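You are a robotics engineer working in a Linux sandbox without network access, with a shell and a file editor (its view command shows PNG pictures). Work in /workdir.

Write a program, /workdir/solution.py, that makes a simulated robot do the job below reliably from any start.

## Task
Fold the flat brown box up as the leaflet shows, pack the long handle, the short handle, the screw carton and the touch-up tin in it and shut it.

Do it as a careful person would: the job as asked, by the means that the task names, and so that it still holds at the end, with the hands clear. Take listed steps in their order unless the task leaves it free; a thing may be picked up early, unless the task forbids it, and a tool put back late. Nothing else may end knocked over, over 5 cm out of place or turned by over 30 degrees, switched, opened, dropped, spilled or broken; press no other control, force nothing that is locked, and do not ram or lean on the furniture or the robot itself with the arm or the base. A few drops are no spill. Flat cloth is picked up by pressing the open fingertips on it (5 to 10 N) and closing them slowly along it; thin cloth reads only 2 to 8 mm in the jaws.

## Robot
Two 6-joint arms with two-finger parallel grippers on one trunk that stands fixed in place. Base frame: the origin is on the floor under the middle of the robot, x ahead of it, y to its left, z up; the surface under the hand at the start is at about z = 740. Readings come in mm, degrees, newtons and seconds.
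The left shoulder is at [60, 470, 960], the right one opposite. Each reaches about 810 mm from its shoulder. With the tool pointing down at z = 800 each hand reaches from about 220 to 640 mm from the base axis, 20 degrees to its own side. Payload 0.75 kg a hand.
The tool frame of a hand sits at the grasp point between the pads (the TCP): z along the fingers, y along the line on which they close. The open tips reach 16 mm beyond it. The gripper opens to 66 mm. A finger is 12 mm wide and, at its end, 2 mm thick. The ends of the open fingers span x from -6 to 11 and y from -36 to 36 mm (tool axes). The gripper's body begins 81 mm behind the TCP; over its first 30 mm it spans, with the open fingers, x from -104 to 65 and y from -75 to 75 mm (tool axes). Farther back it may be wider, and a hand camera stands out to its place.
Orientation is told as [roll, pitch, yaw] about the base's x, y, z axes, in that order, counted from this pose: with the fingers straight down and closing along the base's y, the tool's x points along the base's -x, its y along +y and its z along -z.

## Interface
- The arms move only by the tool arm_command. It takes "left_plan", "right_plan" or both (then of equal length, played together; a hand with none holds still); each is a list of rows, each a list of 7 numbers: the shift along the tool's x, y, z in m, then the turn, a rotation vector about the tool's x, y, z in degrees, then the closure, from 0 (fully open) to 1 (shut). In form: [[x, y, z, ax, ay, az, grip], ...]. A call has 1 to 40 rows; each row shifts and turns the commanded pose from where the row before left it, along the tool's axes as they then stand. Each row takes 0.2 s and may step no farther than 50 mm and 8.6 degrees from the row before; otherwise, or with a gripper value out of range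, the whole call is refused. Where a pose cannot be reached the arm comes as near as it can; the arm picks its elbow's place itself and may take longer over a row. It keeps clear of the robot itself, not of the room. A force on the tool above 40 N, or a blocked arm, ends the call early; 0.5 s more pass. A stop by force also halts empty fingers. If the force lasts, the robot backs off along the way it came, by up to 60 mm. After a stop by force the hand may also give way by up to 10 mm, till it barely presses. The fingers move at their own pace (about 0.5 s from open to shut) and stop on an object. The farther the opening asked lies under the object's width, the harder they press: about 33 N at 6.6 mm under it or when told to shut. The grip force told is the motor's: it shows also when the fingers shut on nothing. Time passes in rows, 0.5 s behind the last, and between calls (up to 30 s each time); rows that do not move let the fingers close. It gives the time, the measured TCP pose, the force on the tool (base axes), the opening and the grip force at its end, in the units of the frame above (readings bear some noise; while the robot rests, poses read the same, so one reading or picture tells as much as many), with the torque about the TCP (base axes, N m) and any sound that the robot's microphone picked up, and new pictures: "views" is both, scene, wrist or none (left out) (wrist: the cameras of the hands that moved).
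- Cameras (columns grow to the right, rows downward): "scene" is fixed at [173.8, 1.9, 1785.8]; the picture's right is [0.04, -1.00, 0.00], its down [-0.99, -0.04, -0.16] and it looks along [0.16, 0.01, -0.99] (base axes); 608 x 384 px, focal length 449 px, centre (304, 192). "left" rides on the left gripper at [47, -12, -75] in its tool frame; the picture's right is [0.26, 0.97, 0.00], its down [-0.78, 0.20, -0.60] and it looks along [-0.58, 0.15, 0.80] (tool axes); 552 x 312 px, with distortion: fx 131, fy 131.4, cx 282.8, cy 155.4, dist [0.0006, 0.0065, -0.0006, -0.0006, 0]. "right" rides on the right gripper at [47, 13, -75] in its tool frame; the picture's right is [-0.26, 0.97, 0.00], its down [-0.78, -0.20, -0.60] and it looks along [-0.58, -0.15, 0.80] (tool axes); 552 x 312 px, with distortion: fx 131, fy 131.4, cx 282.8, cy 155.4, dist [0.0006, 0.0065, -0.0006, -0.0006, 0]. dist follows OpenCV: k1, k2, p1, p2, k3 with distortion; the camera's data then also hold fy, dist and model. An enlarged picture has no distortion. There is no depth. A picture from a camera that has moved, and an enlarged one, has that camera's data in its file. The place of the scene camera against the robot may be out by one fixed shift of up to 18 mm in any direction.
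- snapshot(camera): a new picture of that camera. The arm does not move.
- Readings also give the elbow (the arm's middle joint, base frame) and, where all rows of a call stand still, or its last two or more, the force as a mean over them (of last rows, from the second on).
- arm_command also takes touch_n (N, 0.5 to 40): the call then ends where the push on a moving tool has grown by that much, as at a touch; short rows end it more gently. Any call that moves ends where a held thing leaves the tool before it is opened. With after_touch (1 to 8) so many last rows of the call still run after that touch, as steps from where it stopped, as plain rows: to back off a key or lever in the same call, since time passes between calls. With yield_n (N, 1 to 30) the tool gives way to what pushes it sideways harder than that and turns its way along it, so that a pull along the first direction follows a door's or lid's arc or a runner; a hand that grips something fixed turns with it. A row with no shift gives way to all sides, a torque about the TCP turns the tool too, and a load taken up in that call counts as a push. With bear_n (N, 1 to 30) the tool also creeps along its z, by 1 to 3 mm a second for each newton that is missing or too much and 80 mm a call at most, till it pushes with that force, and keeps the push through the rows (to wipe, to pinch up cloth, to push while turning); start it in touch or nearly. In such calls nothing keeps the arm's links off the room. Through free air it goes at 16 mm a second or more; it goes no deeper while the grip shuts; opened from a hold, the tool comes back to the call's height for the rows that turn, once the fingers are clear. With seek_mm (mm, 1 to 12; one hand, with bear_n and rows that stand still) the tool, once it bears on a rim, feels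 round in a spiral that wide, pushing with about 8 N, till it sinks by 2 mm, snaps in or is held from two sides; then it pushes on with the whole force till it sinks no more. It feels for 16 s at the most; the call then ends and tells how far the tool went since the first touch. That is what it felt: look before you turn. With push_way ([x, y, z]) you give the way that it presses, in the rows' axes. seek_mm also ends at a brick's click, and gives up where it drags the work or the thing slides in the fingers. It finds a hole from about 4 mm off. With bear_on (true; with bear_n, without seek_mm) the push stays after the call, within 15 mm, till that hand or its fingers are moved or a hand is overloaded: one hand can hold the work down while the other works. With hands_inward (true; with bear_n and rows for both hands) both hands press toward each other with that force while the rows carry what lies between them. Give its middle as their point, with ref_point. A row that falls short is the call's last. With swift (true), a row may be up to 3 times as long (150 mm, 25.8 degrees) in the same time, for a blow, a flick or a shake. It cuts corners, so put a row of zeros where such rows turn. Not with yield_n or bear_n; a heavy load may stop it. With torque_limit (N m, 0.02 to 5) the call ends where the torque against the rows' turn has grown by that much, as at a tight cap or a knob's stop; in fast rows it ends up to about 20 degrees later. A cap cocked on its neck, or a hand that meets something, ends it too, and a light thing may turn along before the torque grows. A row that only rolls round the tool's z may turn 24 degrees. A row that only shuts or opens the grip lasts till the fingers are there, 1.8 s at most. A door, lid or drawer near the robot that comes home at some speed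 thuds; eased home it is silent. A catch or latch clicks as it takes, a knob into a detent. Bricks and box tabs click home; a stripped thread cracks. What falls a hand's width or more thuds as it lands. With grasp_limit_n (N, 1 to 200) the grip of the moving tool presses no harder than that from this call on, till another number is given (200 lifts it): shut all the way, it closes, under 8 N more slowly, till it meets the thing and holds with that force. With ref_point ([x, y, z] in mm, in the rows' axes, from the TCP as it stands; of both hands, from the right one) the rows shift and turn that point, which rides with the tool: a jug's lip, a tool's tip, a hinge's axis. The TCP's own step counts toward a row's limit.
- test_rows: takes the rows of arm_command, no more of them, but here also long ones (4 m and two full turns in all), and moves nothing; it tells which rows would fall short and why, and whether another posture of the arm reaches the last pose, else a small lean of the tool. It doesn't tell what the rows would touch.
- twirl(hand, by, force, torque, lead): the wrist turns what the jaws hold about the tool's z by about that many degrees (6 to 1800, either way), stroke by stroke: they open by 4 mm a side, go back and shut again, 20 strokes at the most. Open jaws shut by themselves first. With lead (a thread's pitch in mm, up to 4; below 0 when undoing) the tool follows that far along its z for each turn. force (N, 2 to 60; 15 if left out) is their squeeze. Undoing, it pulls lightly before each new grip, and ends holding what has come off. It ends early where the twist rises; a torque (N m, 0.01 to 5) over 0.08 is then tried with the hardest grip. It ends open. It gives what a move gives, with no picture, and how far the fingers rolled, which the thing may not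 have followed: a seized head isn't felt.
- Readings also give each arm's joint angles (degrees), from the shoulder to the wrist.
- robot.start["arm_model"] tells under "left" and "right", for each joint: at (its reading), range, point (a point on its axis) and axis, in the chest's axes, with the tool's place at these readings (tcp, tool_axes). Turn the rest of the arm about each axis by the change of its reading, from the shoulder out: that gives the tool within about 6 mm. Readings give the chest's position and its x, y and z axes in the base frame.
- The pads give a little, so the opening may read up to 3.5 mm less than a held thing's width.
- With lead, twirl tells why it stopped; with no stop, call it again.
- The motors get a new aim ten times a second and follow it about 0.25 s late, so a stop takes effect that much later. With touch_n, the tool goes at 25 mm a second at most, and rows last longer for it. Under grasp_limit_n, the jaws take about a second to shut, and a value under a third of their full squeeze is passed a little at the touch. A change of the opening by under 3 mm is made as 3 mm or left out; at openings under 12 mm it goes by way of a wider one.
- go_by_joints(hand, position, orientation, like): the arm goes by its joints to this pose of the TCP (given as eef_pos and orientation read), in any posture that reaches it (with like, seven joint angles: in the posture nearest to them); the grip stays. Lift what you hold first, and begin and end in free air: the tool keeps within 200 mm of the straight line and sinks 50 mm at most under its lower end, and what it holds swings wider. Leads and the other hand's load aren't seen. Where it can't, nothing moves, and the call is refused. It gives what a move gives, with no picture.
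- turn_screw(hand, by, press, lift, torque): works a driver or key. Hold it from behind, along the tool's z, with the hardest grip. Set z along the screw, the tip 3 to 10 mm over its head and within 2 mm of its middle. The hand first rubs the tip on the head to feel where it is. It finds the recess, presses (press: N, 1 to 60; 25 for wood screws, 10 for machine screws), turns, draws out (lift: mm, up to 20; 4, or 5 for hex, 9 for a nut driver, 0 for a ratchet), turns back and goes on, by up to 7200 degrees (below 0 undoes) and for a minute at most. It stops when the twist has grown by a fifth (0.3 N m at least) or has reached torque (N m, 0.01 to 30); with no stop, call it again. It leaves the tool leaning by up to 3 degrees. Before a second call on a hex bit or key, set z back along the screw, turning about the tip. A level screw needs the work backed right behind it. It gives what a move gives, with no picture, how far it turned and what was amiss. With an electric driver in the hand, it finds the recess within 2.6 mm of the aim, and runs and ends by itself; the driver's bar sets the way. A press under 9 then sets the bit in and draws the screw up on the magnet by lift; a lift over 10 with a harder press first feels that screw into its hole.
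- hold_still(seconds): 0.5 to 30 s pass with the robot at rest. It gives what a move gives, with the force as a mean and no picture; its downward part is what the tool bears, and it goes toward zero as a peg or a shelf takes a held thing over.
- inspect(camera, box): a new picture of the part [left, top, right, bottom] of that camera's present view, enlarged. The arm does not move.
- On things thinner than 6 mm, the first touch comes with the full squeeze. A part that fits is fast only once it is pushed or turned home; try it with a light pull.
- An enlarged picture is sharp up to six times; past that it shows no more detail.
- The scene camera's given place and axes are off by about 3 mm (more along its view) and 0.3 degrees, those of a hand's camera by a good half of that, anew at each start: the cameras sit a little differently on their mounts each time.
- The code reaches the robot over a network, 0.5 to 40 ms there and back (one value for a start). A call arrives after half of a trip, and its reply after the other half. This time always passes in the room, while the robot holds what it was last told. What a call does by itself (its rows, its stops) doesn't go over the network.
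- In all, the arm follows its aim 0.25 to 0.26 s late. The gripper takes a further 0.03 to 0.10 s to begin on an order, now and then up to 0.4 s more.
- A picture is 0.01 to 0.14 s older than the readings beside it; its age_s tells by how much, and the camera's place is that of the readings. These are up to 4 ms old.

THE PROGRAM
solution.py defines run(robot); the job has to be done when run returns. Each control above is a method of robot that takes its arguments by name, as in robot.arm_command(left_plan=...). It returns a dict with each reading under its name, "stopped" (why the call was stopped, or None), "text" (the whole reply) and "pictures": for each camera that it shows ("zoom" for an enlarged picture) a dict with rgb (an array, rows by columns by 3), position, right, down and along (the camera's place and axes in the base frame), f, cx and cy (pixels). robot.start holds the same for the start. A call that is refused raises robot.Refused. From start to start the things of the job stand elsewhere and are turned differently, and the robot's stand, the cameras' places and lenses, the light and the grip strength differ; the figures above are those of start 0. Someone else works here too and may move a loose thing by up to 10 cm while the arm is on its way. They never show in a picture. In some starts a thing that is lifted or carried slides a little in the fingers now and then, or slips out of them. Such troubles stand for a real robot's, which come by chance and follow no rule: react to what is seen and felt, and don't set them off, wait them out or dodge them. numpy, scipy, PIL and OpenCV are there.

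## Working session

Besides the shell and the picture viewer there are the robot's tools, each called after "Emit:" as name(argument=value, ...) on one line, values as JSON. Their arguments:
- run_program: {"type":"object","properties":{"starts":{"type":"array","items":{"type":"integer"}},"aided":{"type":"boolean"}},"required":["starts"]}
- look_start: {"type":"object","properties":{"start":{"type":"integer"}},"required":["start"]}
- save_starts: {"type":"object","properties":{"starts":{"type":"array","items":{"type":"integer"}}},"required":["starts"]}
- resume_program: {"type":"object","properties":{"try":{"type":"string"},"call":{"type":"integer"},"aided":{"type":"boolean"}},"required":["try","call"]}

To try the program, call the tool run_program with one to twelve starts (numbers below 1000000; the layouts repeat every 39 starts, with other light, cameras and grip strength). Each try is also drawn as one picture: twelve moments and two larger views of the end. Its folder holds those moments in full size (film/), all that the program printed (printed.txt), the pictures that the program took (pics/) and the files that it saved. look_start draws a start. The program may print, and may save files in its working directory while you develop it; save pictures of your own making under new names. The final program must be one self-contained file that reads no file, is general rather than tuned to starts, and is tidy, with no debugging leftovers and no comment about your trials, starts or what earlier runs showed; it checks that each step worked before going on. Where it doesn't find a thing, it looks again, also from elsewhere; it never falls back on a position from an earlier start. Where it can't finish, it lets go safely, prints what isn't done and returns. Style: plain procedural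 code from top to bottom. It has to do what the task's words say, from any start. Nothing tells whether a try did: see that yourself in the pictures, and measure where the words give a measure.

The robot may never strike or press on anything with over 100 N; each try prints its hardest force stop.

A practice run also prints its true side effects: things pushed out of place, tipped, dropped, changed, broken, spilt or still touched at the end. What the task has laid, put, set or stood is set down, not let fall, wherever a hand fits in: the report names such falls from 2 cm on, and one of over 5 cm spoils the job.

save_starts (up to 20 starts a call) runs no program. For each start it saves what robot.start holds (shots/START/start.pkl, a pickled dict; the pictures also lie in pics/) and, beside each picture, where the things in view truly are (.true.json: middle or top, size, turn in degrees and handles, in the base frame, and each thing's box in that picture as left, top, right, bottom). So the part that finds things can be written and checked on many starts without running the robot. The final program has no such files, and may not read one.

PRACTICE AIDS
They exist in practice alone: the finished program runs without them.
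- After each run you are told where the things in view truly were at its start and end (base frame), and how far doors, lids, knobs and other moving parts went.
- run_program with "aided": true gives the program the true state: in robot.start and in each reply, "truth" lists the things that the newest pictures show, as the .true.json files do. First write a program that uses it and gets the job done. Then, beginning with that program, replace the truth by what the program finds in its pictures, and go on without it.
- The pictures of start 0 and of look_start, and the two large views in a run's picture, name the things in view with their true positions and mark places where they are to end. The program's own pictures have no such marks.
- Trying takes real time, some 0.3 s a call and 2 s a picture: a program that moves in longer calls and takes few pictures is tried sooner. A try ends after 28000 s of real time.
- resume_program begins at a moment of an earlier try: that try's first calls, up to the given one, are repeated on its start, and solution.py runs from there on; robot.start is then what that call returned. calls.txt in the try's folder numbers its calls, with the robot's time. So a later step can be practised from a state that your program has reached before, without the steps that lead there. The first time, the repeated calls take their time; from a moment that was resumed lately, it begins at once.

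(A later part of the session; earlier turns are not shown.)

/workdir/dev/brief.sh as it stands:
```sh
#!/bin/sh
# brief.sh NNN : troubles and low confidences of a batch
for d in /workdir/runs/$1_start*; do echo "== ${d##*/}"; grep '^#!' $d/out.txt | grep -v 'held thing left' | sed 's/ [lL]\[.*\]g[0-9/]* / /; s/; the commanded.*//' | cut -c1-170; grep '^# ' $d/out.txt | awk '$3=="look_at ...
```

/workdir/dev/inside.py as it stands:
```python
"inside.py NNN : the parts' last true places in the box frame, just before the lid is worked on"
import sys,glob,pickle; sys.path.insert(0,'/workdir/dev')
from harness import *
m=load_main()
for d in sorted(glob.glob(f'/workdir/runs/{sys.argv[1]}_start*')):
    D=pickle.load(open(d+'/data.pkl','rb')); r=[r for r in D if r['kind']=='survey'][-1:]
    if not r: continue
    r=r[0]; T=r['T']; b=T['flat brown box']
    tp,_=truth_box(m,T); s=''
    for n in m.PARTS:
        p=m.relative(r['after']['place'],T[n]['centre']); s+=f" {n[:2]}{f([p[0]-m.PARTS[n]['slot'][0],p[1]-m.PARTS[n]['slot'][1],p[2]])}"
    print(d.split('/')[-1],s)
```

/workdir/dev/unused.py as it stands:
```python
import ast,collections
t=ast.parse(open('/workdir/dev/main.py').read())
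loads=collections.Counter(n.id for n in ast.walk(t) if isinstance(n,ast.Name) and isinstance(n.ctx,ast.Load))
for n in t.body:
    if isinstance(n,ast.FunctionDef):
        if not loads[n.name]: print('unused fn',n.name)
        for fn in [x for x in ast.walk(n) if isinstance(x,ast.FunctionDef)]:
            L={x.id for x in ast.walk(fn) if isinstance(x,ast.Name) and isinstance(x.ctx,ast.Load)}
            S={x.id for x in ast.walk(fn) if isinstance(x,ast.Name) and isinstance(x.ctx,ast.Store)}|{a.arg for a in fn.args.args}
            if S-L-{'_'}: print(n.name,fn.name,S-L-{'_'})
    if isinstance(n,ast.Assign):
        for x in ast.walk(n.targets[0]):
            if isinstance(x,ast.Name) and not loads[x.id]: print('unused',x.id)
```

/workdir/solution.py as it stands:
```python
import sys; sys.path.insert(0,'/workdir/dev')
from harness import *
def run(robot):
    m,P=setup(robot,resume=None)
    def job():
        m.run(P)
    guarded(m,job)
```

Emit:
run_program(starts=[272,244,250,252,253,254], aided=true)

```text
start 272: the program ran to its end; ended at 1140 s after 489 calls; force stops 0; side effects: none; picture: runs/106_start272/film.png
truly, at the start (base frame, mm): flat brown box middle [378.0, 200.0, 741.0], turned 14.0 degrees; long handle middle [440.0, -78.0, 748.0], turned -163.0 degrees; flat brown box inside top [378.0, 201.0, 743.0], turned 14.0 degrees; short handle middle [301.0, -162.0, 748.0], turned -171.0 degrees; screw carton middle [603.0, -135.0, 750.0], turned -174.0 degrees; touch-up tin middle [421.0, -178.0, 751.0], turned 112.0 degrees; flat brown box left side middle [256.0, 168.0, 741.0], turned to 0.0 degrees (shut 90.0, open 0.0); flat brown box front wall middle [407.0, 87.0, 741.0], turned to -0.0 degrees (shut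 90.0, open 0.0); flat brown box left front ear middle [286.0, 55.0, 741.0], turned to -0.0 degrees (shut 90.0, open 0.0); flat brown box wall top middle [414.0, 61.0, 741.0], turned to -0.0 degrees (shut 90.0, open 0.0); flat brown box inner wall middle [420.0, 35.0, 741.0], turned to 0.0 degrees (shut 90.0, open 0.0); flat brown box back wall middle [350.0, 312.0, 741.0], turned to -0.0 degrees (shut 90.0, open 0.0); flat brown box left back ear middle [228.0, 280.0, 741.0], turned to 0.0 degrees (shut 90.0, open 0.0); flat brown box right side middle [500.0, 231.0, 741.0], turned to 0.0 degrees (shut 90.0, open 0.0); flat brown box right front ear middle [529.0, 117.0, 741.0], turned to -0.0 degrees (shut 90.0, open 0.0); flat brown box lid middle [322.0, 419.0, 741.0], turned to 0.0 degrees (shut 90.0, open 0.0)
truly, at the end (base frame, mm): flat brown box middle [407.0, -60.0, 741.0], turned -2.0 degrees; flat brown box inside top [407.0, -58.0, 743.0], turned -2.0 degrees; screw carton middle [388.0, -104.0, 753.0], turned -2.0 degrees; flat brown box wall top middle [403.0, -149.0, 790.0], turned to 86.2 degrees (shut 90.0, open 0.0); flat brown box front wall middle [403.0, -152.0, 766.0], turned to 89.4 degrees (shut 90.0, open 0.0); flat brown box lid flap middle [403.0, -141.0, 769.0], turned to 87.4 degrees (shut 90.0, open 0.0); flat brown box inner wall middle [403.0, -145.0, 766.0], turned to 92.9 degrees (shut 90.0, open 0.0); flat brown box lid middle [407.0, -54.0, 789.0], turned to 92.4 degrees (shut 90.0, open 0.0); flat brown box right lid wing middle [501.0, -61.0, 770.0], turned to 97.7 degrees (shut 90.0, open 0.0); flat brown box right side middle [508.0, -65.0, 766.0], turned to 89.6 degrees (shut 90.0, open 0.0); flat brown box left lid wing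 middle [311.0, -53.0, 770.0], turned to 93.5 degrees (shut 90.0, open 0.0); flat brown box left side middle [306.0, -56.0, 766.0], turned to 91.3 degrees (shut 90.0, open 0.0); flat brown box back wall middle [411.0, 32.0, 766.0], turned to 88.0 degrees (shut 90.0, open 0.0); flat brown box left back ear middle [336.0, 28.0, 765.0], turned to 95.7 degrees (shut 90.0, open 0.0); leaflet middle [689.0, 146.0, 873.0], turned -103.0 degrees; flat brown box right back ear middle [485.0, 23.0, 766.0], turned to 94.4 degrees (shut 90.0, open 0.0)
truly, parts that move: flat brown box left side turns from 90 (shut) to 0 (open) degrees: 0 at the start, 0 to 148.6 on the way, 91.3 at the end; flat brown box front wall turns from 90 (shut) to 0 (open) degrees: -0 at the start, -0 to 90.6 on the way, 89.4 at the end; flat brown box left front ear turns from 90 (shut) to 0 (open) degrees: -0 at the start, -27.9 to 154.6 on the way, 89.6 at the end; flat brown box wall top turns from 90 (shut) to 0 (open) degrees: -0 at the start, -0 to 96.2 on the way, 86.2 at the end; flat brown box inner wall turns from 90 (shut) to 0 (open) degrees: 0 at the start, 0 to 110 on the way, 92.9 at the end; flat brown box back wall turns from 90 (shut) to 0 (open) degrees: -0 at the start, -0.8 to 90.7 on the way, 88 at the end; flat brown box left back ear turns from 90 (shut) to 0 (open) degrees: 0 at the start, -28.1 to 172 on the way, 95.7 at the end; flat brown box right side turns from 90 (shut) to 0 (open) degrees: 0 at the start, 0 to 145.8 on the way, 89.6 at the end

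start 244: the program ran to its end; ended at 1117 s after 490 calls; force stops 0; side effects: none; picture: runs/106_start244/film.png
truly, at the start (base frame, mm): flat brown box middle [279.0, 131.0, 741.0], turned -20.0 degrees; long handle middle [227.0, -133.0, 748.0], turned 15.0 degrees; flat brown box inside top [280.0, 132.0, 743.0], turned -20.0 degrees; short handle middle [375.0, -159.0, 748.0], turned 99.0 degrees; screw carton middle [520.0, -169.0, 750.0], turned -21.0 degrees; touch-up tin middle [371.0, -315.0, 751.0], turned 135.0 degrees; flat brown box right side middle [397.0, 87.0, 741.0], turned to 0.0 degrees (shut 90.0, open 0.0); flat brown box right front ear middle [356.0, -23.0, 741.0], turned to -0.0 degrees (shut 90.0, open 0.0); flat brown box front wall middle [239.0, 22.0, 741.0], turned to -0.0 degrees (shut 90.0, open 0.0); flat brown box wall top middle [229.0, -4.0, 741.0], turned to -0.0 degrees (shut 90.0, open 0.0); flat brown box right back ear middle [437.0, 195.0, 741.0], turned to 0.0 degrees (shut 90.0, open 0.0); flat brown box back wall middle [319.0, 239.0, 741.0], turned to -0.0 degrees (shut 90.0, open 0.0); flat brown box inner wall middle [220.0, -29.0, 741.0], turned to 0.0 degrees (shut 90.0, open 0.0); leaflet middle [622.0, 131.0, 873.0], turned -89.0 degrees; flat brown box left side middle [161.0, 174.0, 741.0], turned to 0.0 degrees (shut 90.0, open 0.0); flat brown box left back ear middle [201.0, 282.0, 741.0], turned to 0.0 degrees (shut 90.0, open 0.0)
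truly, at the end (base frame, mm): flat brown box middle [383.0, -64.0, 741.0], turned 0.0 degrees; flat brown box inside top [383.0, -63.0, 743.0], turned 0.0 degrees; flat brown box wall top middle [383.0, -153.0, 790.0], turned to 85.4 degrees (shut 90.0, open 0.0); flat brown box front wall middle [383.0, -156.0, 766.0], turned to 89.4 degrees (shut 90.0, open 0.0); flat brown box lid flap middle [383.0, -145.0, 770.0], turned to 87.7 degrees (shut 90.0, open 0.0); flat brown box inner wall middle [383.0, -149.0, 766.0], turned to 93.7 degrees (shut 90.0, open 0.0); flat brown box right front ear middle [456.0, -153.0, 766.0], turned to 89.6 degrees (shut 90.0, open 0.0); flat brown box lid middle [383.0, -58.0, 790.0], turned to 92.0 degrees (shut 90.0, open 0.0); flat brown box right lid wing middle [478.0, -61.0, 771.0], turned to 97.5 degrees (shut 90.0, open 0.0); flat brown box left lid wing middle [287.0, -61.0, 771.0], turned to 93.0 degrees (shut 90.0, open 0.0); flat brown box left side middle [282.0, -65.0, 766.0], turned to 91.5 degrees (shut 90.0, open 0.0); flat brown box right side middle [485.0, -64.0, 766.0], turned to 89.6 degrees (shut 90.0, open 0.0); leaflet middle [626.0, 129.0, 873.0], turned -89.0 degrees; flat brown box back wall middle [383.0, 28.0, 766.0], turned to 87.9 degrees (shut 90.0, open 0.0); flat brown box right back ear middle [457.0, 22.0, 766.0], turned to 93.8 degrees (shut 90.0, open 0.0); flat brown box left back ear middle [309.0, 21.0, 765.0], turned to 95.7 degrees (shut 90.0, open 0.0)
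truly, parts that move: flat brown box right side turns from 90 (shut) to 0 (open) degrees: 0 at the start, 0 to 144.9 on the way, 89.6 at the end; flat brown box right front ear turns from 90 (shut) to 0 (open) degrees: -0 at the start, -18.7 to 151.4 on the way, 89.6 at the end; flat brown box front wall turns from 90 (shut) to 0 (open) degrees: -0 at the start, -0 to 90.6 on the way, 89.4 at the end; flat brown box wall top turns from 90 (shut) to 0 (open) degrees: -0 at the start, -0 to 97.3 on the way, 85.4 at the end; flat brown box right back ear turns from 90 (shut) to 0 (open) degrees: 0 at the start, -18.9 to 172 on the way, 93.8 at the end; flat brown box back wall turns from 90 (shut) to 0 (open) degrees: -0 at the start, -3.2 to 90.7 on the way, 87.9 at the end; flat brown box inner wall turns from 90 (shut) to 0 (open) degrees: 0 at the start, 0 to 109.4 on the way, 93.7 at the end; flat brown box left side turns from 90 (shut) to 0 (open) degrees: 0 at the start, 0 to 148.2 on the way, 91.5 at the end

start 250: the program ran to its end; ended at 1061 s after 796 calls; force stops 0; side effects: none; picture: runs/106_start250/film.png
truly, at the start (base frame, mm): flat brown box middle [434.0, 152.0, 741.0], turned -10.0 degrees; long handle middle [465.0, -144.0, 748.0], turned -118.0 degrees; flat brown box inside top [435.0, 154.0, 743.0], turned -10.0 degrees; short handle middle [222.0, -222.0, 748.0], turned -90.0 degrees; screw carton middle [366.0, -347.0, 750.0], turned -125.0 degrees; touch-up tin middle [563.0, -168.0, 751.0], turned 94.0 degrees; flat brown box left front ear middle [290.0, 59.0, 741.0], turned to -0.0 degrees (shut 90.0, open 0.0); flat brown box front wall middle [414.0, 38.0, 741.0], turned to -0.0 degrees (shut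 90.0, open 0.0); flat brown box wall top middle [409.0, 11.0, 741.0], turned to -0.0 degrees (shut 90.0, open 0.0); flat brown box inner wall middle [404.0, -15.0, 741.0], turned to 0.0 degrees (shut 90.0, open 0.0); flat brown box left side middle [311.0, 175.0, 741.0], turned to 0.0 degrees (shut 90.0, open 0.0); flat brown box right front ear middle [537.0, 14.0, 741.0], turned to -0.0 degrees (shut 90.0, open 0.0); flat brown box right side middle [558.0, 130.0, 741.0], turned to 0.0 degrees (shut 90.0, open 0.0); flat brown box left back ear middle [331.0, 288.0, 741.0], turned to 0.0 degrees (shut 90.0, open 0.0); flat brown box back wall middle [455.0, 266.0, 741.0], turned to -0.0 degrees (shut 90.0, open 0.0); flat brown box right back ear middle [578.0, 243.0, 741.0], turned to 0.0 degrees (shut 90.0, open 0.0)
truly, at the end (base frame, mm): flat brown box middle [394.0, -48.0, 741.0], turned -1.0 degrees; flat brown box inside top [394.0, -47.0, 743.0], turned -1.0 degrees; flat brown box wall top middle [393.0, -137.0, 790.0], turned to 87.3 degrees (shut 90.0, open 0.0); flat brown box lid flap middle [393.0, -129.0, 771.0], turned to 87.9 degrees (shut 90.0, open 0.0); flat brown box front wall middle [392.0, -140.0, 766.0], turned to 89.4 degrees (shut 90.0, open 0.0); flat brown box inner wall middle [393.0, -133.0, 766.0], turned to 91.8 degrees (shut 90.0, open 0.0); flat brown box lid middle [394.0, -42.0, 790.0], turned to 91.7 degrees (shut 90.0, open 0.0); flat brown box right lid wing middle [488.0, -46.0, 771.0], turned to 97.9 degrees (shut 90.0, open 0.0); flat brown box left lid wing middle [298.0, -44.0, 771.0], turned to 93.0 degrees (shut 90.0, open 0.0); flat brown box right side middle [495.0, -50.0, 766.0], turned to 89.6 degrees (shut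 90.0, open 0.0); flat brown box left side middle [293.0, -47.0, 766.0], turned to 91.3 degrees (shut 90.0, open 0.0); flat brown box back wall middle [395.0, 44.0, 766.0], turned to 87.9 degrees (shut 90.0, open 0.0); flat brown box left back ear middle [321.0, 38.0, 765.0], turned to 95.5 degrees (shut 90.0, open 0.0); flat brown box right back ear middle [469.0, 37.0, 766.0], turned to 94.3 degrees (shut 90.0, open 0.0); packed carton middle [715.0, -352.0, 890.0], turned -95.0 degrees; packed carton middle [715.0, -360.0, 790.0], turned -86.0 degrees
truly, parts that move: flat brown box left front ear turns from 90 (shut) to 0 (open) degrees: -0 at the start, -26.6 to 154.1 on the way, 89.6 at the end; flat brown box front wall turns from 90 (shut) to 0 (open) degrees: -0 at the start, -0 to 90.6 on the way, 89.4 at the end; flat brown box wall top turns from 90 (shut) to 0 (open) degrees: -0 at the start, -0 to 98.2 on the way, 87.3 at the end; flat brown box inner wall turns from 90 (shut) to 0 (open) degrees: 0 at the start, 0 to 110 on the way, 91.8 at the end; flat brown box left side turns from 90 (shut) to 0 (open) degrees: 0 at the start, 0 to 147.8 on the way, 91.3 at the end; flat brown box right front ear turns from 90 (shut) to 0 (open) degrees: -0 at the start, -29.2 to 150.5 on the way, 89.6 at the end; flat brown box right side turns from 90 (shut) to 0 (open) degrees: 0 at the start, 0 to 147.3 on the way, 89.6 at the end; flat brown box left back ear turns from 90 (shut) to 0 (open) degrees: 0 at the start, -26.9 to 172 on the way, 95.5 at the end

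start 252: the program ran to its end; ended at 1108 s after 480 calls; force stops 0; side effects: none; picture: runs/106_start252/film.png
truly, at the start (base frame, mm): flat brown box middle [304.0, 153.0, 741.0], turned -11.0 degrees; long handle middle [267.0, -125.0, 748.0], turned 8.0 degrees; flat brown box inside top [305.0, 155.0, 743.0], turned -11.0 degrees; short handle middle [291.0, -326.0, 748.0], turned 33.0 degrees; screw carton middle [489.0, -243.0, 750.0], turned 50.0 degrees; touch-up tin middle [490.0, -171.0, 751.0], turned -97.0 degrees; flat brown box front wall middle [283.0, 39.0, 741.0], turned to -0.0 degrees (shut 90.0, open 0.0); flat brown box right side middle [428.0, 130.0, 741.0], turned to 0.0 degrees (shut 90.0, open 0.0); flat brown box wall top middle [277.0, 13.0, 741.0], turned to -0.0 degrees (shut 90.0, open 0.0); flat brown box right front ear middle [406.0, 14.0, 741.0], turned to -0.0 degrees (shut 90.0, open 0.0); flat brown box inner wall middle [272.0, -14.0, 741.0], turned to 0.0 degrees (shut 90.0, open 0.0); flat brown box back wall middle [326.0, 267.0, 741.0], turned to -0.0 degrees (shut 90.0, open 0.0); flat brown box left side middle [181.0, 177.0, 741.0], turned to 0.0 degrees (shut 90.0, open 0.0); flat brown box right back ear middle [449.0, 243.0, 741.0], turned to 0.0 degrees (shut 90.0, open 0.0); leaflet middle [622.0, 139.0, 873.0], turned -80.0 degrees; flat brown box left back ear middle [202.0, 290.0, 741.0], turned to 0.0 degrees (shut 90.0, open 0.0)
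truly, at the end (base frame, mm): flat brown box middle [396.0, -53.0, 741.0], turned 4.0 degrees; flat brown box inside top [396.0, -51.0, 743.0], turned 4.0 degrees; screw carton middle [379.0, -101.0, 753.0], turned -176.0 degrees; flat brown box wall top middle [402.0, -141.0, 790.0], turned to 88.3 degrees (shut 90.0, open 0.0); flat brown box lid flap middle [401.0, -133.0, 771.0], turned to 88.0 degrees (shut 90.0, open 0.0); flat brown box front wall middle [402.0, -145.0, 766.0], turned to 89.4 degrees (shut 90.0, open 0.0); flat brown box inner wall middle [402.0, -137.0, 766.0], turned to 90.8 degrees (shut 90.0, open 0.0); flat brown box lid middle [396.0, -46.0, 790.0], turned to 91.6 degrees (shut 90.0, open 0.0); flat brown box left lid wing middle [300.0, -56.0, 771.0], turned to 93.6 degrees (shut 90.0, open 0.0); flat brown box left side middle [296.0, -59.0, 766.0], turned to 91.5 degrees (shut 90.0, open 0.0); flat brown box right lid wing middle [490.0, -43.0, 772.0], turned to 97.9 degrees (shut 90.0, open 0.0); flat brown box right side middle [498.0, -46.0, 766.0], turned to 89.6 degrees (shut 90.0, open 0.0); leaflet middle [627.0, 139.0, 873.0], turned -81.0 degrees; flat brown box back wall middle [390.0, 39.0, 766.0], turned to 87.9 degrees (shut 90.0, open 0.0); flat brown box right back ear middle [465.0, 38.0, 766.0], turned to 94.2 degrees (shut 90.0, open 0.0); flat brown box left back ear middle [317.0, 28.0, 765.0], turned to 96.0 degrees (shut 90.0, open 0.0)
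truly, parts that move: flat brown box front wall turns from 90 (shut) to 0 (open) degrees: -0 at the start, -0 to 90.6 on the way, 89.4 at the end; flat brown box right side turns from 90 (shut) to 0 (open) degrees: 0 at the start, 0 to 144.3 on the way, 89.6 at the end; flat brown box wall top turns from 90 (shut) to 0 (open) degrees: -0 at the start, -0 to 97.5 on the way, 88.3 at the end; flat brown box right front ear turns from 90 (shut) to 0 (open) degrees: -0 at the start, -17.4 to 146.5 on the way, 89.6 at the end; flat brown box inner wall turns from 90 (shut) to 0 (open) degrees: 0 at the start, 0 to 110.1 on the way, 90.8 at the end; flat brown box back wall turns from 90 (shut) to 0 (open) degrees: -0 at the start, -6.8 to 90.7 on the way, 87.9 at the end; flat brown box left side turns from 90 (shut) to 0 (open) degrees: 0 at the start, 0 to 148.9 on the way, 91.5 at the end; flat brown box right back ear turns from 90 (shut) to 0 (open) degrees: 0 at the start, -17.7 to 172 on the way, 94.2 at the end

start 253: the program ran to its end; ended at 1050 s after 449 calls; force stops 0; side effects: none; picture: runs/106_start253/film.png
truly, at the start (base frame, mm): flat brown box middle [360.0, 66.0, 741.0], turned -2.0 degrees; long handle middle [601.0, -190.0, 748.0], turned -168.0 degrees; flat brown box inside top [360.0, 68.0, 743.0], turned -2.0 degrees; short handle middle [395.0, -193.0, 748.0], turned -166.0 degrees; screw carton middle [295.0, -248.0, 750.0], turned -154.0 degrees; touch-up tin middle [477.0, -105.0, 751.0], turned 5.0 degrees; flat brown box left side middle [234.0, 71.0, 741.0], turned to 0.0 degrees (shut 90.0, open 0.0); flat brown box inner wall middle [354.0, -104.0, 741.0], turned to 0.0 degrees (shut 90.0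, open 0.0); flat brown box wall top middle [355.0, -77.0, 741.0], turned to -0.0 degrees (shut 90.0, open 0.0); flat brown box front wall middle [356.0, -49.0, 741.0], turned to -0.0 degrees (shut 90.0, open 0.0); flat brown box left front ear middle [230.0, -47.0, 741.0], turned to -0.0 degrees (shut 90.0, open 0.0); flat brown box left back ear middle [238.0, 186.0, 741.0], turned to 0.0 degrees (shut 90.0, open 0.0); flat brown box back wall middle [364.0, 182.0, 741.0], turned to -0.0 degrees (shut 90.0, open 0.0); flat brown box right front ear middle [481.0, -55.0, 741.0], turned to -0.0 degrees (shut 90.0, open 0.0); flat brown box right side middle [485.0, 62.0, 741.0], turned to 0.0 degrees (shut 90.0, open 0.0); flat brown box right back ear middle [489.0, 177.0, 741.0], turned to 0.0 degrees (shut 90.0, open 0.0)
truly, at the end (base frame, mm): flat brown box middle [402.0, -60.0, 741.0], turned -4.0 degrees; long handle middle [410.0, -6.0, 751.0], turned 175.0 degrees; flat brown box inside top [402.0, -58.0, 743.0], turned -4.0 degrees; short handle middle [376.0, -57.0, 751.0], turned -5.0 degrees; flat brown box wall top middle [395.0, -148.0, 790.0], turned to 86.7 degrees (shut 90.0, open 0.0); flat brown box front wall middle [394.0, -151.0, 766.0], turned to 89.4 degrees (shut 90.0, open 0.0); flat brown box lid flap middle [395.0, -140.0, 770.0], turned to 87.8 degrees (shut 90.0, open 0.0); flat brown box inner wall middle [395.0, -144.0, 766.0], turned to 92.4 degrees (shut 90.0, open 0.0); flat brown box lid middle [402.0, -53.0, 790.0], turned to 91.9 degrees (shut 90.0, open 0.0); flat brown box right lid wing middle [496.0, -64.0, 771.0], turned to 98.1 degrees (shut 90.0, open 0.0); flat brown box right side middle [503.0, -68.0, 766.0],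 turned to 89.6 degrees (shut 90.0, open 0.0); flat brown box left lid wing middle [306.0, -49.0, 771.0], turned to 92.8 degrees (shut 90.0, open 0.0); flat brown box left side middle [301.0, -52.0, 766.0], turned to 91.6 degrees (shut 90.0, open 0.0); flat brown box back wall middle [409.0, 32.0, 766.0], turned to 87.9 degrees (shut 90.0, open 0.0); flat brown box left back ear middle [334.0, 31.0, 765.0], turned to 95.8 degrees (shut 90.0, open 0.0); flat brown box right back ear middle [483.0, 20.0, 766.0], turned to 94.1 degrees (shut 90.0, open 0.0)
truly, parts that move: flat brown box left side turns from 90 (shut) to 0 (open) degrees: 0 at the start, 0 to 148.2 on the way, 91.6 at the end; flat brown box inner wall turns from 90 (shut) to 0 (open) degrees: 0 at the start, 0 to 109.9 on the way, 92.4 at the end; flat brown box wall top turns from 90 (shut) to 0 (open) degrees: -0 at the start, -0 to 98.1 on the way, 86.7 at the end; flat brown box front wall turns from 90 (shut) to 0 (open) degrees: -0 at the start, -0 to 90.6 on the way, 89.4 at the end; flat brown box left front ear turns from 90 (shut) to 0 (open) degrees: -0 at the start, -27.4 to 156.1 on the way, 89.6 at the end; flat brown box left back ear turns from 90 (shut) to 0 (open) degrees: 0 at the start, -27.7 to 172 on the way, 95.8 at the end; flat brown box back wall turns from 90 (shut) to 0 (open) degrees: -0 at the start, -6.1 to 90.7 on the way, 87.9 at the end; flat brown box right front ear turns from 90 (shut) to 0 (open) degrees: -0 at the start, -22.4 to 151 on the way, 89.6 at the end

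start 254: the program ran to its end; ended at 1013 s after 432 calls; force stops 0; side effects: none; picture: runs/106_start254/film.png
truly, at the start (base frame, mm): flat brown box middle [440.0, 95.0, 741.0], turned 10.0 degrees; long handle middle [456.0, -206.0, 748.0], turned -5.0 degrees; flat brown box inside top [440.0, 97.0, 743.0], turned 10.0 degrees; short handle middle [382.0, -304.0, 748.0], turned 21.0 degrees; screw carton middle [636.0, -275.0, 750.0], turned 71.0 degrees; touch-up tin middle [528.0, -325.0, 751.0], turned -154.0 degrees; flat brown box left side middle [316.0, 74.0, 741.0], turned to 0.0 degrees (shut 90.0, open 0.0); flat brown box left front ear middle [336.0, -42.0, 741.0], turned to -0.0 degrees (shut 90.0, open 0.0); flat brown box front wall middle [460.0, -19.0, 741.0], turned to -0.0 degrees (shut 90.0, open 0.0); flat brown box left back ear middle [297.0, 187.0, 741.0], turned to 0.0 degrees (shut 90.0, open 0.0); flat brown box wall top middle [464.0, -46.0, 741.0], turned to -0.0 degrees (shut 90.0, open 0.0); flat brown box inner wall middle [469.0, -73.0, 741.0], turned to 0.0 degrees (shut 90.0, open 0.0); flat brown box back wall middle [421.0, 209.0, 741.0], turned to -0.0 degrees (shut 90.0, open 0.0); flat brown box right side middle [564.0, 116.0, 741.0], turned to 0.0 degrees (shut 90.0, open 0.0); flat brown box right front ear middle [584.0, 0.0, 741.0], turned to -0.0 degrees (shut 90.0, open 0.0); flat brown box left lid wing middle [287.0, 302.0, 741.0], turned to 0.0 degrees (shut 90.0, open 0.0)
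truly, at the end (base frame, mm): flat brown box middle [415.0, -57.0, 741.0], turned -1.0 degrees; flat brown box inside top [415.0, -56.0, 743.0], turned -1.0 degrees; flat brown box wall top middle [413.0, -146.0, 790.0], turned to 82.9 degrees (shut 90.0, open 0.0); flat brown box front wall middle [413.0, -149.0, 766.0], turned to 89.4 degrees (shut 90.0, open 0.0); flat brown box lid flap middle [413.0, -138.0, 770.0], turned to 87.9 degrees (shut 90.0, open 0.0); flat brown box inner wall middle [413.0, -142.0, 767.0], turned to 96.2 degrees (shut 90.0, open 0.0); flat brown box lid middle [415.0, -51.0, 790.0], turned to 91.9 degrees (shut 90.0, open 0.0); flat brown box right lid wing middle [509.0, -56.0, 771.0], turned to 98.2 degrees (shut 90.0, open 0.0); flat brown box left lid wing middle [319.0, -52.0, 771.0], turned to 93.5 degrees (shut 90.0, open 0.0); flat brown box right side middle [516.0, -59.0, 766.0], turned to 89.6 degrees (shut 90.0, open 0.0); flat brown box left side middle [314.0, -56.0, 766.0], turned to 91.5 degrees (shut 90.0, open 0.0); flat brown box back wall middle [416.0, 35.0, 766.0], turned to 88.1 degrees (shut 90.0, open 0.0); flat brown box left back ear middle [342.0, 29.0, 765.0], turned to 96.9 degrees (shut 90.0, open 0.0); flat brown box right back ear middle [491.0, 27.0, 766.0], turned to 94.7 degrees (shut 90.0, open 0.0); leaflet middle [750.0, 1.0, 873.0], turned -100.0 degrees
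truly, parts that move: flat brown box left side turns from 90 (shut) to 0 (open) degrees: 0 at the start, 0 to 148.2 on the way, 91.5 at the end; flat brown box left front ear turns from 90 (shut) to 0 (open) degrees: -0 at the start, -27.5 to 156 on the way, 89.6 at the end; flat brown box front wall turns from 90 (shut) to 0 (open) degrees: -0 at the start, -0 to 90.6 on the way, 89.4 at the end; flat brown box left back ear turns from 90 (shut) to 0 (open) degrees: 0 at the start, -27.8 to 172 on the way, 96.9 at the end; flat brown box wall top turns from 90 (shut) to 0 (open) degrees: -0 at the start, -0 to 86.9 on the way, 82.9 at the end; flat brown box inner wall turns from 90 (shut) to 0 (open) degrees: 0 at the start, 0 to 100.2 on the way, 96.2 at the end; flat brown box back wall turns from 90 (shut) to 0 (open) degrees: -0 at the start, -3.1 to 90.8 on the way, 88.1 at the end; flat brown box right side turns from 90 (shut) to 0 (open) degrees: 0 at the start, 0 to 147.7 on the way, 89.6 at the end
```

```bash
cd /workdir; sh dev/brief.sh 106; python3 dev/inside.py 106; for d in runs/106_start*; do echo $d; tail -2 $d/printed.txt | cut -c1-200; done
```

```text
== 106_start244
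#! The box is folded, packed and shut.

== 106_start250
#! The box is folded, packed and shut.

== 106_start252
#! The box is folded, packed and shut.

== 106_start253
#! The box is folded, packed and shut.

== 106_start254
#! The box is folded, packed and shut.

== 106_start272
#! The box is folded, packed and shut.

106_start244  lo[-5 1 11] sh[-7 0 11] sc[-7 4 13] to[-6 -1 14]
106_start250  lo[-1 4 11] sh[-1 6 11] sc[-1 8 13] to[2 6 14]
106_start252  lo[-5 2 11] sh[-5 2 11] sc[-5 2 13] to[-5 0 14]
106_start253  lo[4 -2 11] sh[1 -2 11] sc[-3 3 13] to[2 -1 14]
106_start254  lo[-1 -2 11] sh[0 -4 11] sc[2 6 13] to[4 -2 14]
106_start272  lo[6 -2 11] sh[5 -1 11] sc[8 2 13] to[5 -2 14]
runs/106_start244
runs/106_start250
runs/106_start252
runs/106_start253
runs/106_start254
runs/106_start272
```

View /workdir/runs/106_start272/film.png

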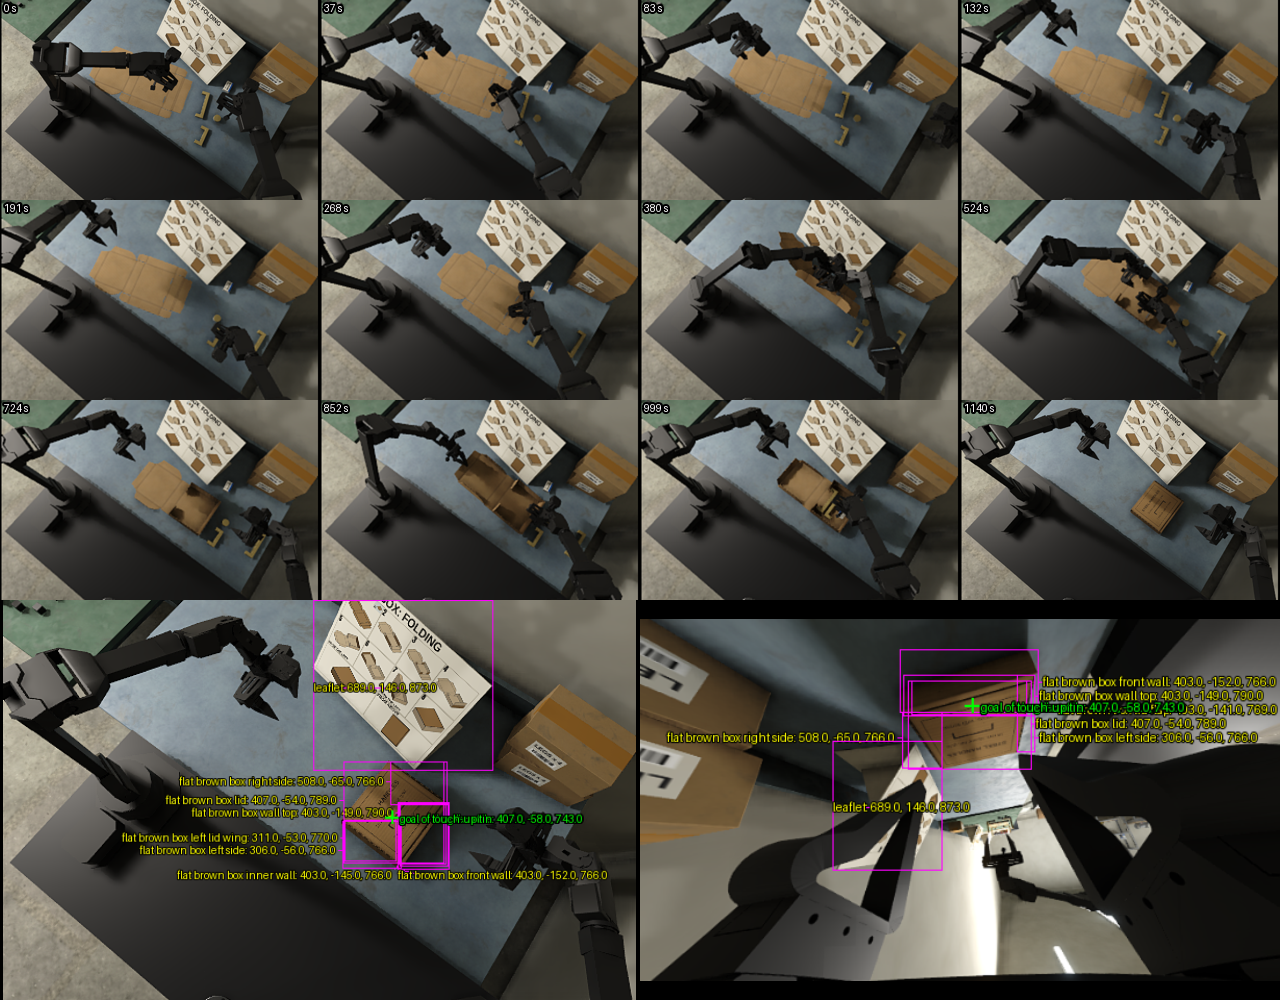

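```bash
cd /workdir; awk 'length>120' dev/main.py | wc -l; python3 dev/unused.py; grep -n -i -E 'truth|open\(|pickle|imwrite|debug|TODO|start [0-9]|run [0-9]' dev/main.py; grep -n 'print(' dev/main.py; grep -c test_rows runs/106_start250/calls.txt; python3 -m pyflakes dev/main.py 2>&1 | head
```

```text
0
unused fn run
362:                    print(f'While letting go: {trouble}')
507:def footprint(solids, margin, eye=(0, 0, 1e6)):
712:    flat = footprint(box_at((450, 0, 0), dict.fromkeys(PANELS, 0)), 0)
923:        hidden = footprint(solids, margin, seen['eye'])
937:        inside, brass, colourless = footprint(tray_mouth(), 0, seen['eye']), seen['brass'], seen['colourless']
981:    tall = ~state['bare'] & ~footprint(low, 15) & (GRID[..., 0] > 600)
992:    allowed = (GRID[..., 0] < 720) & ~footprint(box_at(box['place'], box['angles']), 8) | footprint(tray_mouth(), 0)
1025:    room = distance_to(taken | grown(~state['bare'], 10) | footprint([leaflet, *other_parts(name)], 10))
1089:    room = np.minimum(distance_to(footprint(other_parts(name), 0)), distance_to(footprint(walls, 0)) - 12)
1192:        print(f'The box was moved while the {name} was on its way.')
1193:        goals = parking_places(name, taken | footprint(box_at(box['place'], box['angles']), 45))
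1214:        print(f'Moving the {name}: {trouble}')
1227:    return footprint([np.vstack(outlines)], 22)
1234:                      if place is None or (footprint(part_at(name, place), 0) & taken).any()]
1662:        print(f'{action.__name__}: {trouble}')
1787:                        shift_part(name, footprint(box_at(box['place'], box['angles']), 45), into_box=True)
1817:            print(f'Stopped: {trouble}. Not done: ' + ', '.join(task for task, _ in JOB[number:]) + '.')
1819:    print('The box is folded, packed and shut.')
371
python3.13: No module named pyflakes
```

```bash
cd /workdir; cp dev/main.py solution.py; cp dev/main.py fallback_107.py; ls runs | sed 's/.*_start//' | sort -n | uniq | tr '\n' ' '
```

```text
0 1 3 5 8 10 13 18 19 21 26 30 37 40 42 48 53 55 60 61 81 87 92 99 101 103 107 119 121 123 124 128 129 132 134 136 137 141 142 144 145 148 149 150 151 152 153 155 166 167 183 184 187 191 192 200 201 202 203 204 205 206 207 208 209 210 211 212 213 214 215 216 217 218 219 220 221 222 223 224 225 226 227 228 229 230 231 232 233 234 235 236 237 238 239 240 241 242 243 244 245 246 247 248 249 250 251 252 253 254 272 281 282 283 286 290 294 320 
```

Emit:
run_program(starts=[255,256,257,258,259,260,261,262,263,264,265,266])

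```text
start 255: the program ran to its end; ended at 351 s after 152 calls; force stops 0; side effects: none; picture: runs/107_start255/film.png
truly, at the start (base frame, mm): flat brown box middle [433.0, 96.0, 741.0], turned -2.0 degrees; long handle middle [468.0, -127.0, 748.0], turned 0.0 degrees; flat brown box inside top [433.0, 98.0, 743.0], turned -2.0 degrees; short handle middle [387.0, -237.0, 748.0], turned 69.0 degrees; screw carton middle [608.0, -85.0, 750.0], turned -164.0 degrees; touch-up tin middle [466.0, -256.0, 751.0], turned -13.0 degrees; flat brown box left side middle [308.0, 101.0, 741.0], turned to 0.0 degrees (shut 90.0, open 0.0); flat brown box inner wall middle [427.0, -74.0, 741.0], turned to 0.0 degrees (shut 90.0, open 0.0); flat brown box left front ear middle [303.0, -17.0, 741.0], turned to -0.0 degrees (shut 90.0, open 0.0); flat brown box left back ear middle [312.0, 216.0, 741.0], turned to 0.0 degrees (shut 90.0, open 0.0); flat brown box wall top middle [428.0, -47.0, 741.0], turned to -0.0 degrees (shut 90.0, open 0.0); flat brown box front wall middle [429.0, -20.0, 741.0], turned to -0.0 degrees (shut 90.0, open 0.0); flat brown box back wall middle [438.0, 211.0, 741.0], turned to -0.0 degrees (shut 90.0, open 0.0); flat brown box right front ear middle [554.0, -26.0, 741.0], turned to -0.0 degrees (shut 90.0, open 0.0); flat brown box left lid wing middle [326.0, 330.0, 741.0], turned to 0.0 degrees (shut 90.0, open 0.0); flat brown box right side middle [559.0, 91.0, 741.0], turned to 0.0 degrees (shut 90.0, open 0.0)
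truly, at the end (base frame, mm): flat brown box middle [434.0, 93.0, 742.0], turned -2.0 degrees; long handle middle [327.0, -379.0, 748.0], turned -90.0 degrees; flat brown box inside top [434.0, 95.0, 743.0], turned -2.0 degrees; short handle middle [401.0, -263.0, 748.0], turned -91.0 degrees; screw carton middle [608.0, -85.0, 750.0], turned -164.0 degrees; touch-up tin middle [466.0, -256.0, 751.0], turned -13.0 degrees; flat brown box lid middle [443.0, 320.0, 741.0], turned to 0.0 degrees (shut 90.0, open 0.0); flat brown box left lid wing middle [327.0, 327.0, 742.0], turned to 0.0 degrees (shut 90.0, open 0.0); flat brown box lid flap middle [447.0, 426.0, 741.0], turned to 0.0 degrees (shut 90.0, open 0.0); flat brown box back wall middle [439.0, 209.0, 742.0], turned to -0.0 degrees (shut 90.0, open 0.0); flat brown box right lid wing middle [558.0, 318.0, 742.0], turned to 0.0 degrees (shut 90.0, open 0.0); flat brown box left back ear middle [313.0, 213.0, 742.0], turned to 0.0 degrees (shut 90.0, open 0.0); flat brown box right back ear middle [564.0, 204.0, 742.0], turned to 0.0 degrees (shut 90.0, open 0.0); flat brown box left side middle [309.0, 98.0, 742.0], turned to 0.0 degrees (shut 90.0, open 0.0); flat brown box right side middle [560.0, 89.0, 742.0], turned to 0.0 degrees (shut 90.0, open 0.0); packed carton middle [865.0, -352.0, 890.0], turned -95.0 degrees
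truly, parts that move: flat brown box left side turns from 90 (shut) to 0 (open) degrees: 0 at the start, 0 to 0 on the way, 0 at the end; flat brown box inner wall turns from 90 (shut) to 0 (open) degrees: 0 at the start, 0 to 0 on the way, -0 at the end; flat brown box left front ear turns from 90 (shut) to 0 (open) degrees: -0 at the start, -0 to -0 on the way, 0 at the end; flat brown box left back ear turns from 90 (shut) to 0 (open) degrees: 0 at the start, 0 to 0 on the way, 0 at the end; flat brown box wall top turns from 90 (shut) to 0 (open) degrees: -0 at the start, -0 to -0 on the way, -0 at the end; flat brown box front wall turns from 90 (shut) to 0 (open) degrees: -0 at the start, -0 to -0 on the way, 0 at the end; flat brown box back wall turns from 90 (shut) to 0 (open) degrees: -0 at the start, -0 to -0 on the way, -0 at the end; flat brown box right front ear turns from 90 (shut) to 0 (open) degrees: -0 at the start, -0 to -0 on the way, 0 at the end
Moving the screw carton: the screw carton was not found
Moving the screw carton: the screw carton was not found
Moving the screw carton: the screw carton was not found
Moving the screw carton: the screw carton was not found
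Moving the screw carton: the screw carton was not found
Moving the screw carton: the screw carton was not found
Moving the screw carton: the screw carton was not found
Stopped: the parts could not be moved out of the way. Not done: getting the flat box into place, folding the sides up, folding the ears in, rolling the front wall over, folding the wings up, folding the flap up, packing the parts, shutting the lid.

start 256: the program ran to its end; ended at 1016 s after 438 calls; force stops 0; side effects: none; picture: runs/107_start256/film.png
truly, at the start (base frame, mm): flat brown box middle [398.0, 112.0, 741.0], turned -11.0 degrees; long handle middle [334.0, -201.0, 748.0], turned 12.0 degrees; flat brown box inside top [399.0, 114.0, 743.0], turned -11.0 degrees; short handle middle [373.0, -352.0, 748.0], turned 112.0 degrees; screw carton middle [521.0, -135.0, 750.0], turned 172.0 degrees; touch-up tin middle [475.0, -231.0, 751.0], turned 43.0 degrees; flat brown box front wall middle [377.0, -1.0, 741.0], turned to -0.0 degrees (shut 90.0, open 0.0); flat brown box left side middle [275.0, 136.0, 741.0], turned to 0.0 degrees (shut 90.0, open 0.0); flat brown box wall top middle [372.0, -28.0, 741.0], turned to -0.0 degrees (shut 90.0, open 0.0); flat brown box left front ear middle [253.0, 20.0, 741.0], turned to -0.0 degrees (shut 90.0, open 0.0); flat brown box inner wall middle [367.0, -55.0, 741.0], turned to 0.0 degrees (shut 90.0, open 0.0); flat brown box back wall middle [420.0, 226.0, 741.0], turned to -0.0 degrees (shut 90.0, open 0.0); flat brown box right side middle [522.0, 89.0, 741.0], turned to 0.0 degrees (shut 90.0, open 0.0); flat brown box right front ear middle [500.0, -26.0, 741.0], turned to -0.0 degrees (shut 90.0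, open 0.0); flat brown box left back ear middle [296.0, 249.0, 741.0], turned to 0.0 degrees (shut 90.0, open 0.0); flat brown box right back ear middle [543.0, 203.0, 741.0], turned to 0.0 degrees (shut 90.0, open 0.0)
truly, at the end (base frame, mm): flat brown box middle [406.0, -63.0, 741.0], turned -2.0 degrees; flat brown box inside top [406.0, -62.0, 743.0], turned -2.0 degrees; touch-up tin middle [462.0, -89.0, 754.0], turned 37.0 degrees; flat brown box wall top middle [403.0, -152.0, 790.0], turned to 82.7 degrees (shut 90.0, open 0.0); flat brown box front wall middle [403.0, -155.0, 766.0], turned to 89.5 degrees (shut 90.0, open 0.0); flat brown box inner wall middle [404.0, -148.0, 767.0], turned to 96.4 degrees (shut 90.0, open 0.0); flat brown box lid flap middle [404.0, -144.0, 764.0], turned to 87.0 degrees (shut 90.0, open 0.0); flat brown box lid middle [406.0, -57.0, 787.0], turned to 93.0 degrees (shut 90.0, open 0.0); flat brown box right lid wing middle [501.0, -63.0, 768.0], turned to 98.1 degrees (shut 90.0, open 0.0); flat brown box right side middle [508.0, -67.0, 766.0], turned to 89.6 degrees (shut 90.0, open 0.0); flat brown box left lid wing middle [310.0, -57.0, 768.0], turned to 93.1 degrees (shut 90.0, open 0.0); flat brown box left side middle [305.0, -60.0, 766.0], turned to 91.3 degrees (shut 90.0, open 0.0); flat brown box back wall middle [409.0, 29.0, 766.0], turned to 88.8 degrees (shut 90.0, open 0.0); flat brown box left back ear middle [335.0, 24.0, 765.0], turned to 96.7 degrees (shut 90.0, open 0.0); flat brown box right back ear middle [483.0, 20.0, 766.0], turned to 94.5 degrees (shut 90.0, open 0.0); leaflet middle [697.0, 65.0, 873.0], turned -82.0 degrees
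truly, parts that move: flat brown box front wall turns from 90 (shut) to 0 (open) degrees: -0 at the start, -0 to 90.6 on the way, 89.5 at the end; flat brown box left side turns from 90 (shut) to 0 (open) degrees: 0 at the start, 0 to 148.3 on the way, 91.3 at the end; flat brown box wall top turns from 90 (shut) to 0 (open) degrees: -0 at the start, -0 to 85.6 on the way, 82.7 at the end; flat brown box left front ear turns from 90 (shut) to 0 (open) degrees: -0 at the start, -27.5 to 154.9 on the way, 89.6 at the end; flat brown box inner wall turns from 90 (shut) to 0 (open) degrees: 0 at the start, 0 to 110.6 on the way, 96.4 at the end; flat brown box back wall turns from 90 (shut) to 0 (open) degrees: -0 at the start, -0.5 to 90.7 on the way, 88.8 at the end; flat brown box right side turns from 90 (shut) to 0 (open) degrees: 0 at the start, 0 to 149.7 on the way, 89.6 at the end; flat brown box right front ear turns from 90 (shut) to 0 (open) degrees: -0 at the start, -39 to 150.6 on the way, 89.6 at the end
The box is folded, packed and shut.

start 257: the program ran to its end; ended at 1060 s after 456 calls; force stops 0; side effects: none; picture: runs/107_start257/film.png
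truly, at the start (base frame, mm): flat brown box middle [442.0, 151.0, 741.0], turned -22.0 degrees; long handle middle [467.0, -86.0, 748.0], turned -171.0 degrees; flat brown box inside top [442.0, 152.0, 743.0], turned -22.0 degrees; short handle middle [529.0, -191.0, 748.0], turned -172.0 degrees; screw carton middle [611.0, -114.0, 750.0], turned 158.0 degrees; touch-up tin middle [436.0, -319.0, 751.0], turned -120.0 degrees; flat brown box front wall middle [398.0, 43.0, 741.0], turned to -0.0 degrees (shut 90.0, open 0.0); flat brown box wall top middle [388.0, 18.0, 741.0], turned to -0.0 degrees (shut 90.0, open 0.0); flat brown box left front ear middle [281.0, 89.0, 741.0], turned to -0.0 degrees (shut 90.0, open 0.0); flat brown box inner wall middle [378.0, -7.0, 741.0], turned to 0.0 degrees (shut 90.0, open 0.0); flat brown box left side middle [325.0, 198.0, 741.0], turned to 0.0 degrees (shut 90.0, open 0.0); flat brown box right front ear middle [514.0, -5.0, 741.0], turned to -0.0 degrees (shut 90.0, open 0.0); flat brown box right side middle [558.0, 103.0, 741.0], turned to 0.0 degrees (shut 90.0, open 0.0); flat brown box back wall middle [485.0, 258.0, 741.0], turned to -0.0 degrees (shut 90.0, open 0.0); flat brown box left back ear middle [369.0, 304.0, 741.0], turned to 0.0 degrees (shut 90.0, open 0.0); flat brown box right back ear middle [601.0, 210.0, 741.0], turned to 0.0 degrees (shut 90.0, open 0.0)
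truly, at the end (base frame, mm): flat brown box middle [418.0, -62.0, 741.0], turned -2.0 degrees; flat brown box inside top [418.0, -60.0, 743.0], turned -2.0 degrees; flat brown box wall top middle [415.0, -151.0, 790.0], turned to 86.5 degrees (shut 90.0, open 0.0); flat brown box front wall middle [415.0, -154.0, 766.0], turned to 89.4 degrees (shut 90.0, open 0.0); flat brown box lid flap middle [415.0, -143.0, 770.0], turned to 87.9 degrees (shut 90.0, open 0.0); flat brown box inner wall middle [415.0, -147.0, 766.0], turned to 92.6 degrees (shut 90.0, open 0.0); flat brown box lid middle [418.0, -56.0, 790.0], turned to 91.9 degrees (shut 90.0, open 0.0); flat brown box right lid wing middle [512.0, -62.0, 771.0], turned to 97.9 degrees (shut 90.0, open 0.0); flat brown box left lid wing middle [322.0, -55.0, 771.0], turned to 92.9 degrees (shut 90.0, open 0.0); flat brown box right side middle [519.0, -66.0, 766.0], turned to 89.7 degrees (shut 90.0, open 0.0); flat brown box left side middle [317.0, -59.0, 766.0], turned to 91.5 degrees (shut 90.0, open 0.0); flat brown box back wall middle [421.0, 30.0, 766.0], turned to 88.0 degrees (shut 90.0, open 0.0); flat brown box left back ear middle [347.0, 25.0, 765.0], turned to 96.7 degrees (shut 90.0, open 0.0); flat brown box right back ear middle [496.0, 21.0, 766.0], turned to 94.9 degrees (shut 90.0, open 0.0); leaflet middle [772.0, 228.0, 873.0], turned -99.0 degrees
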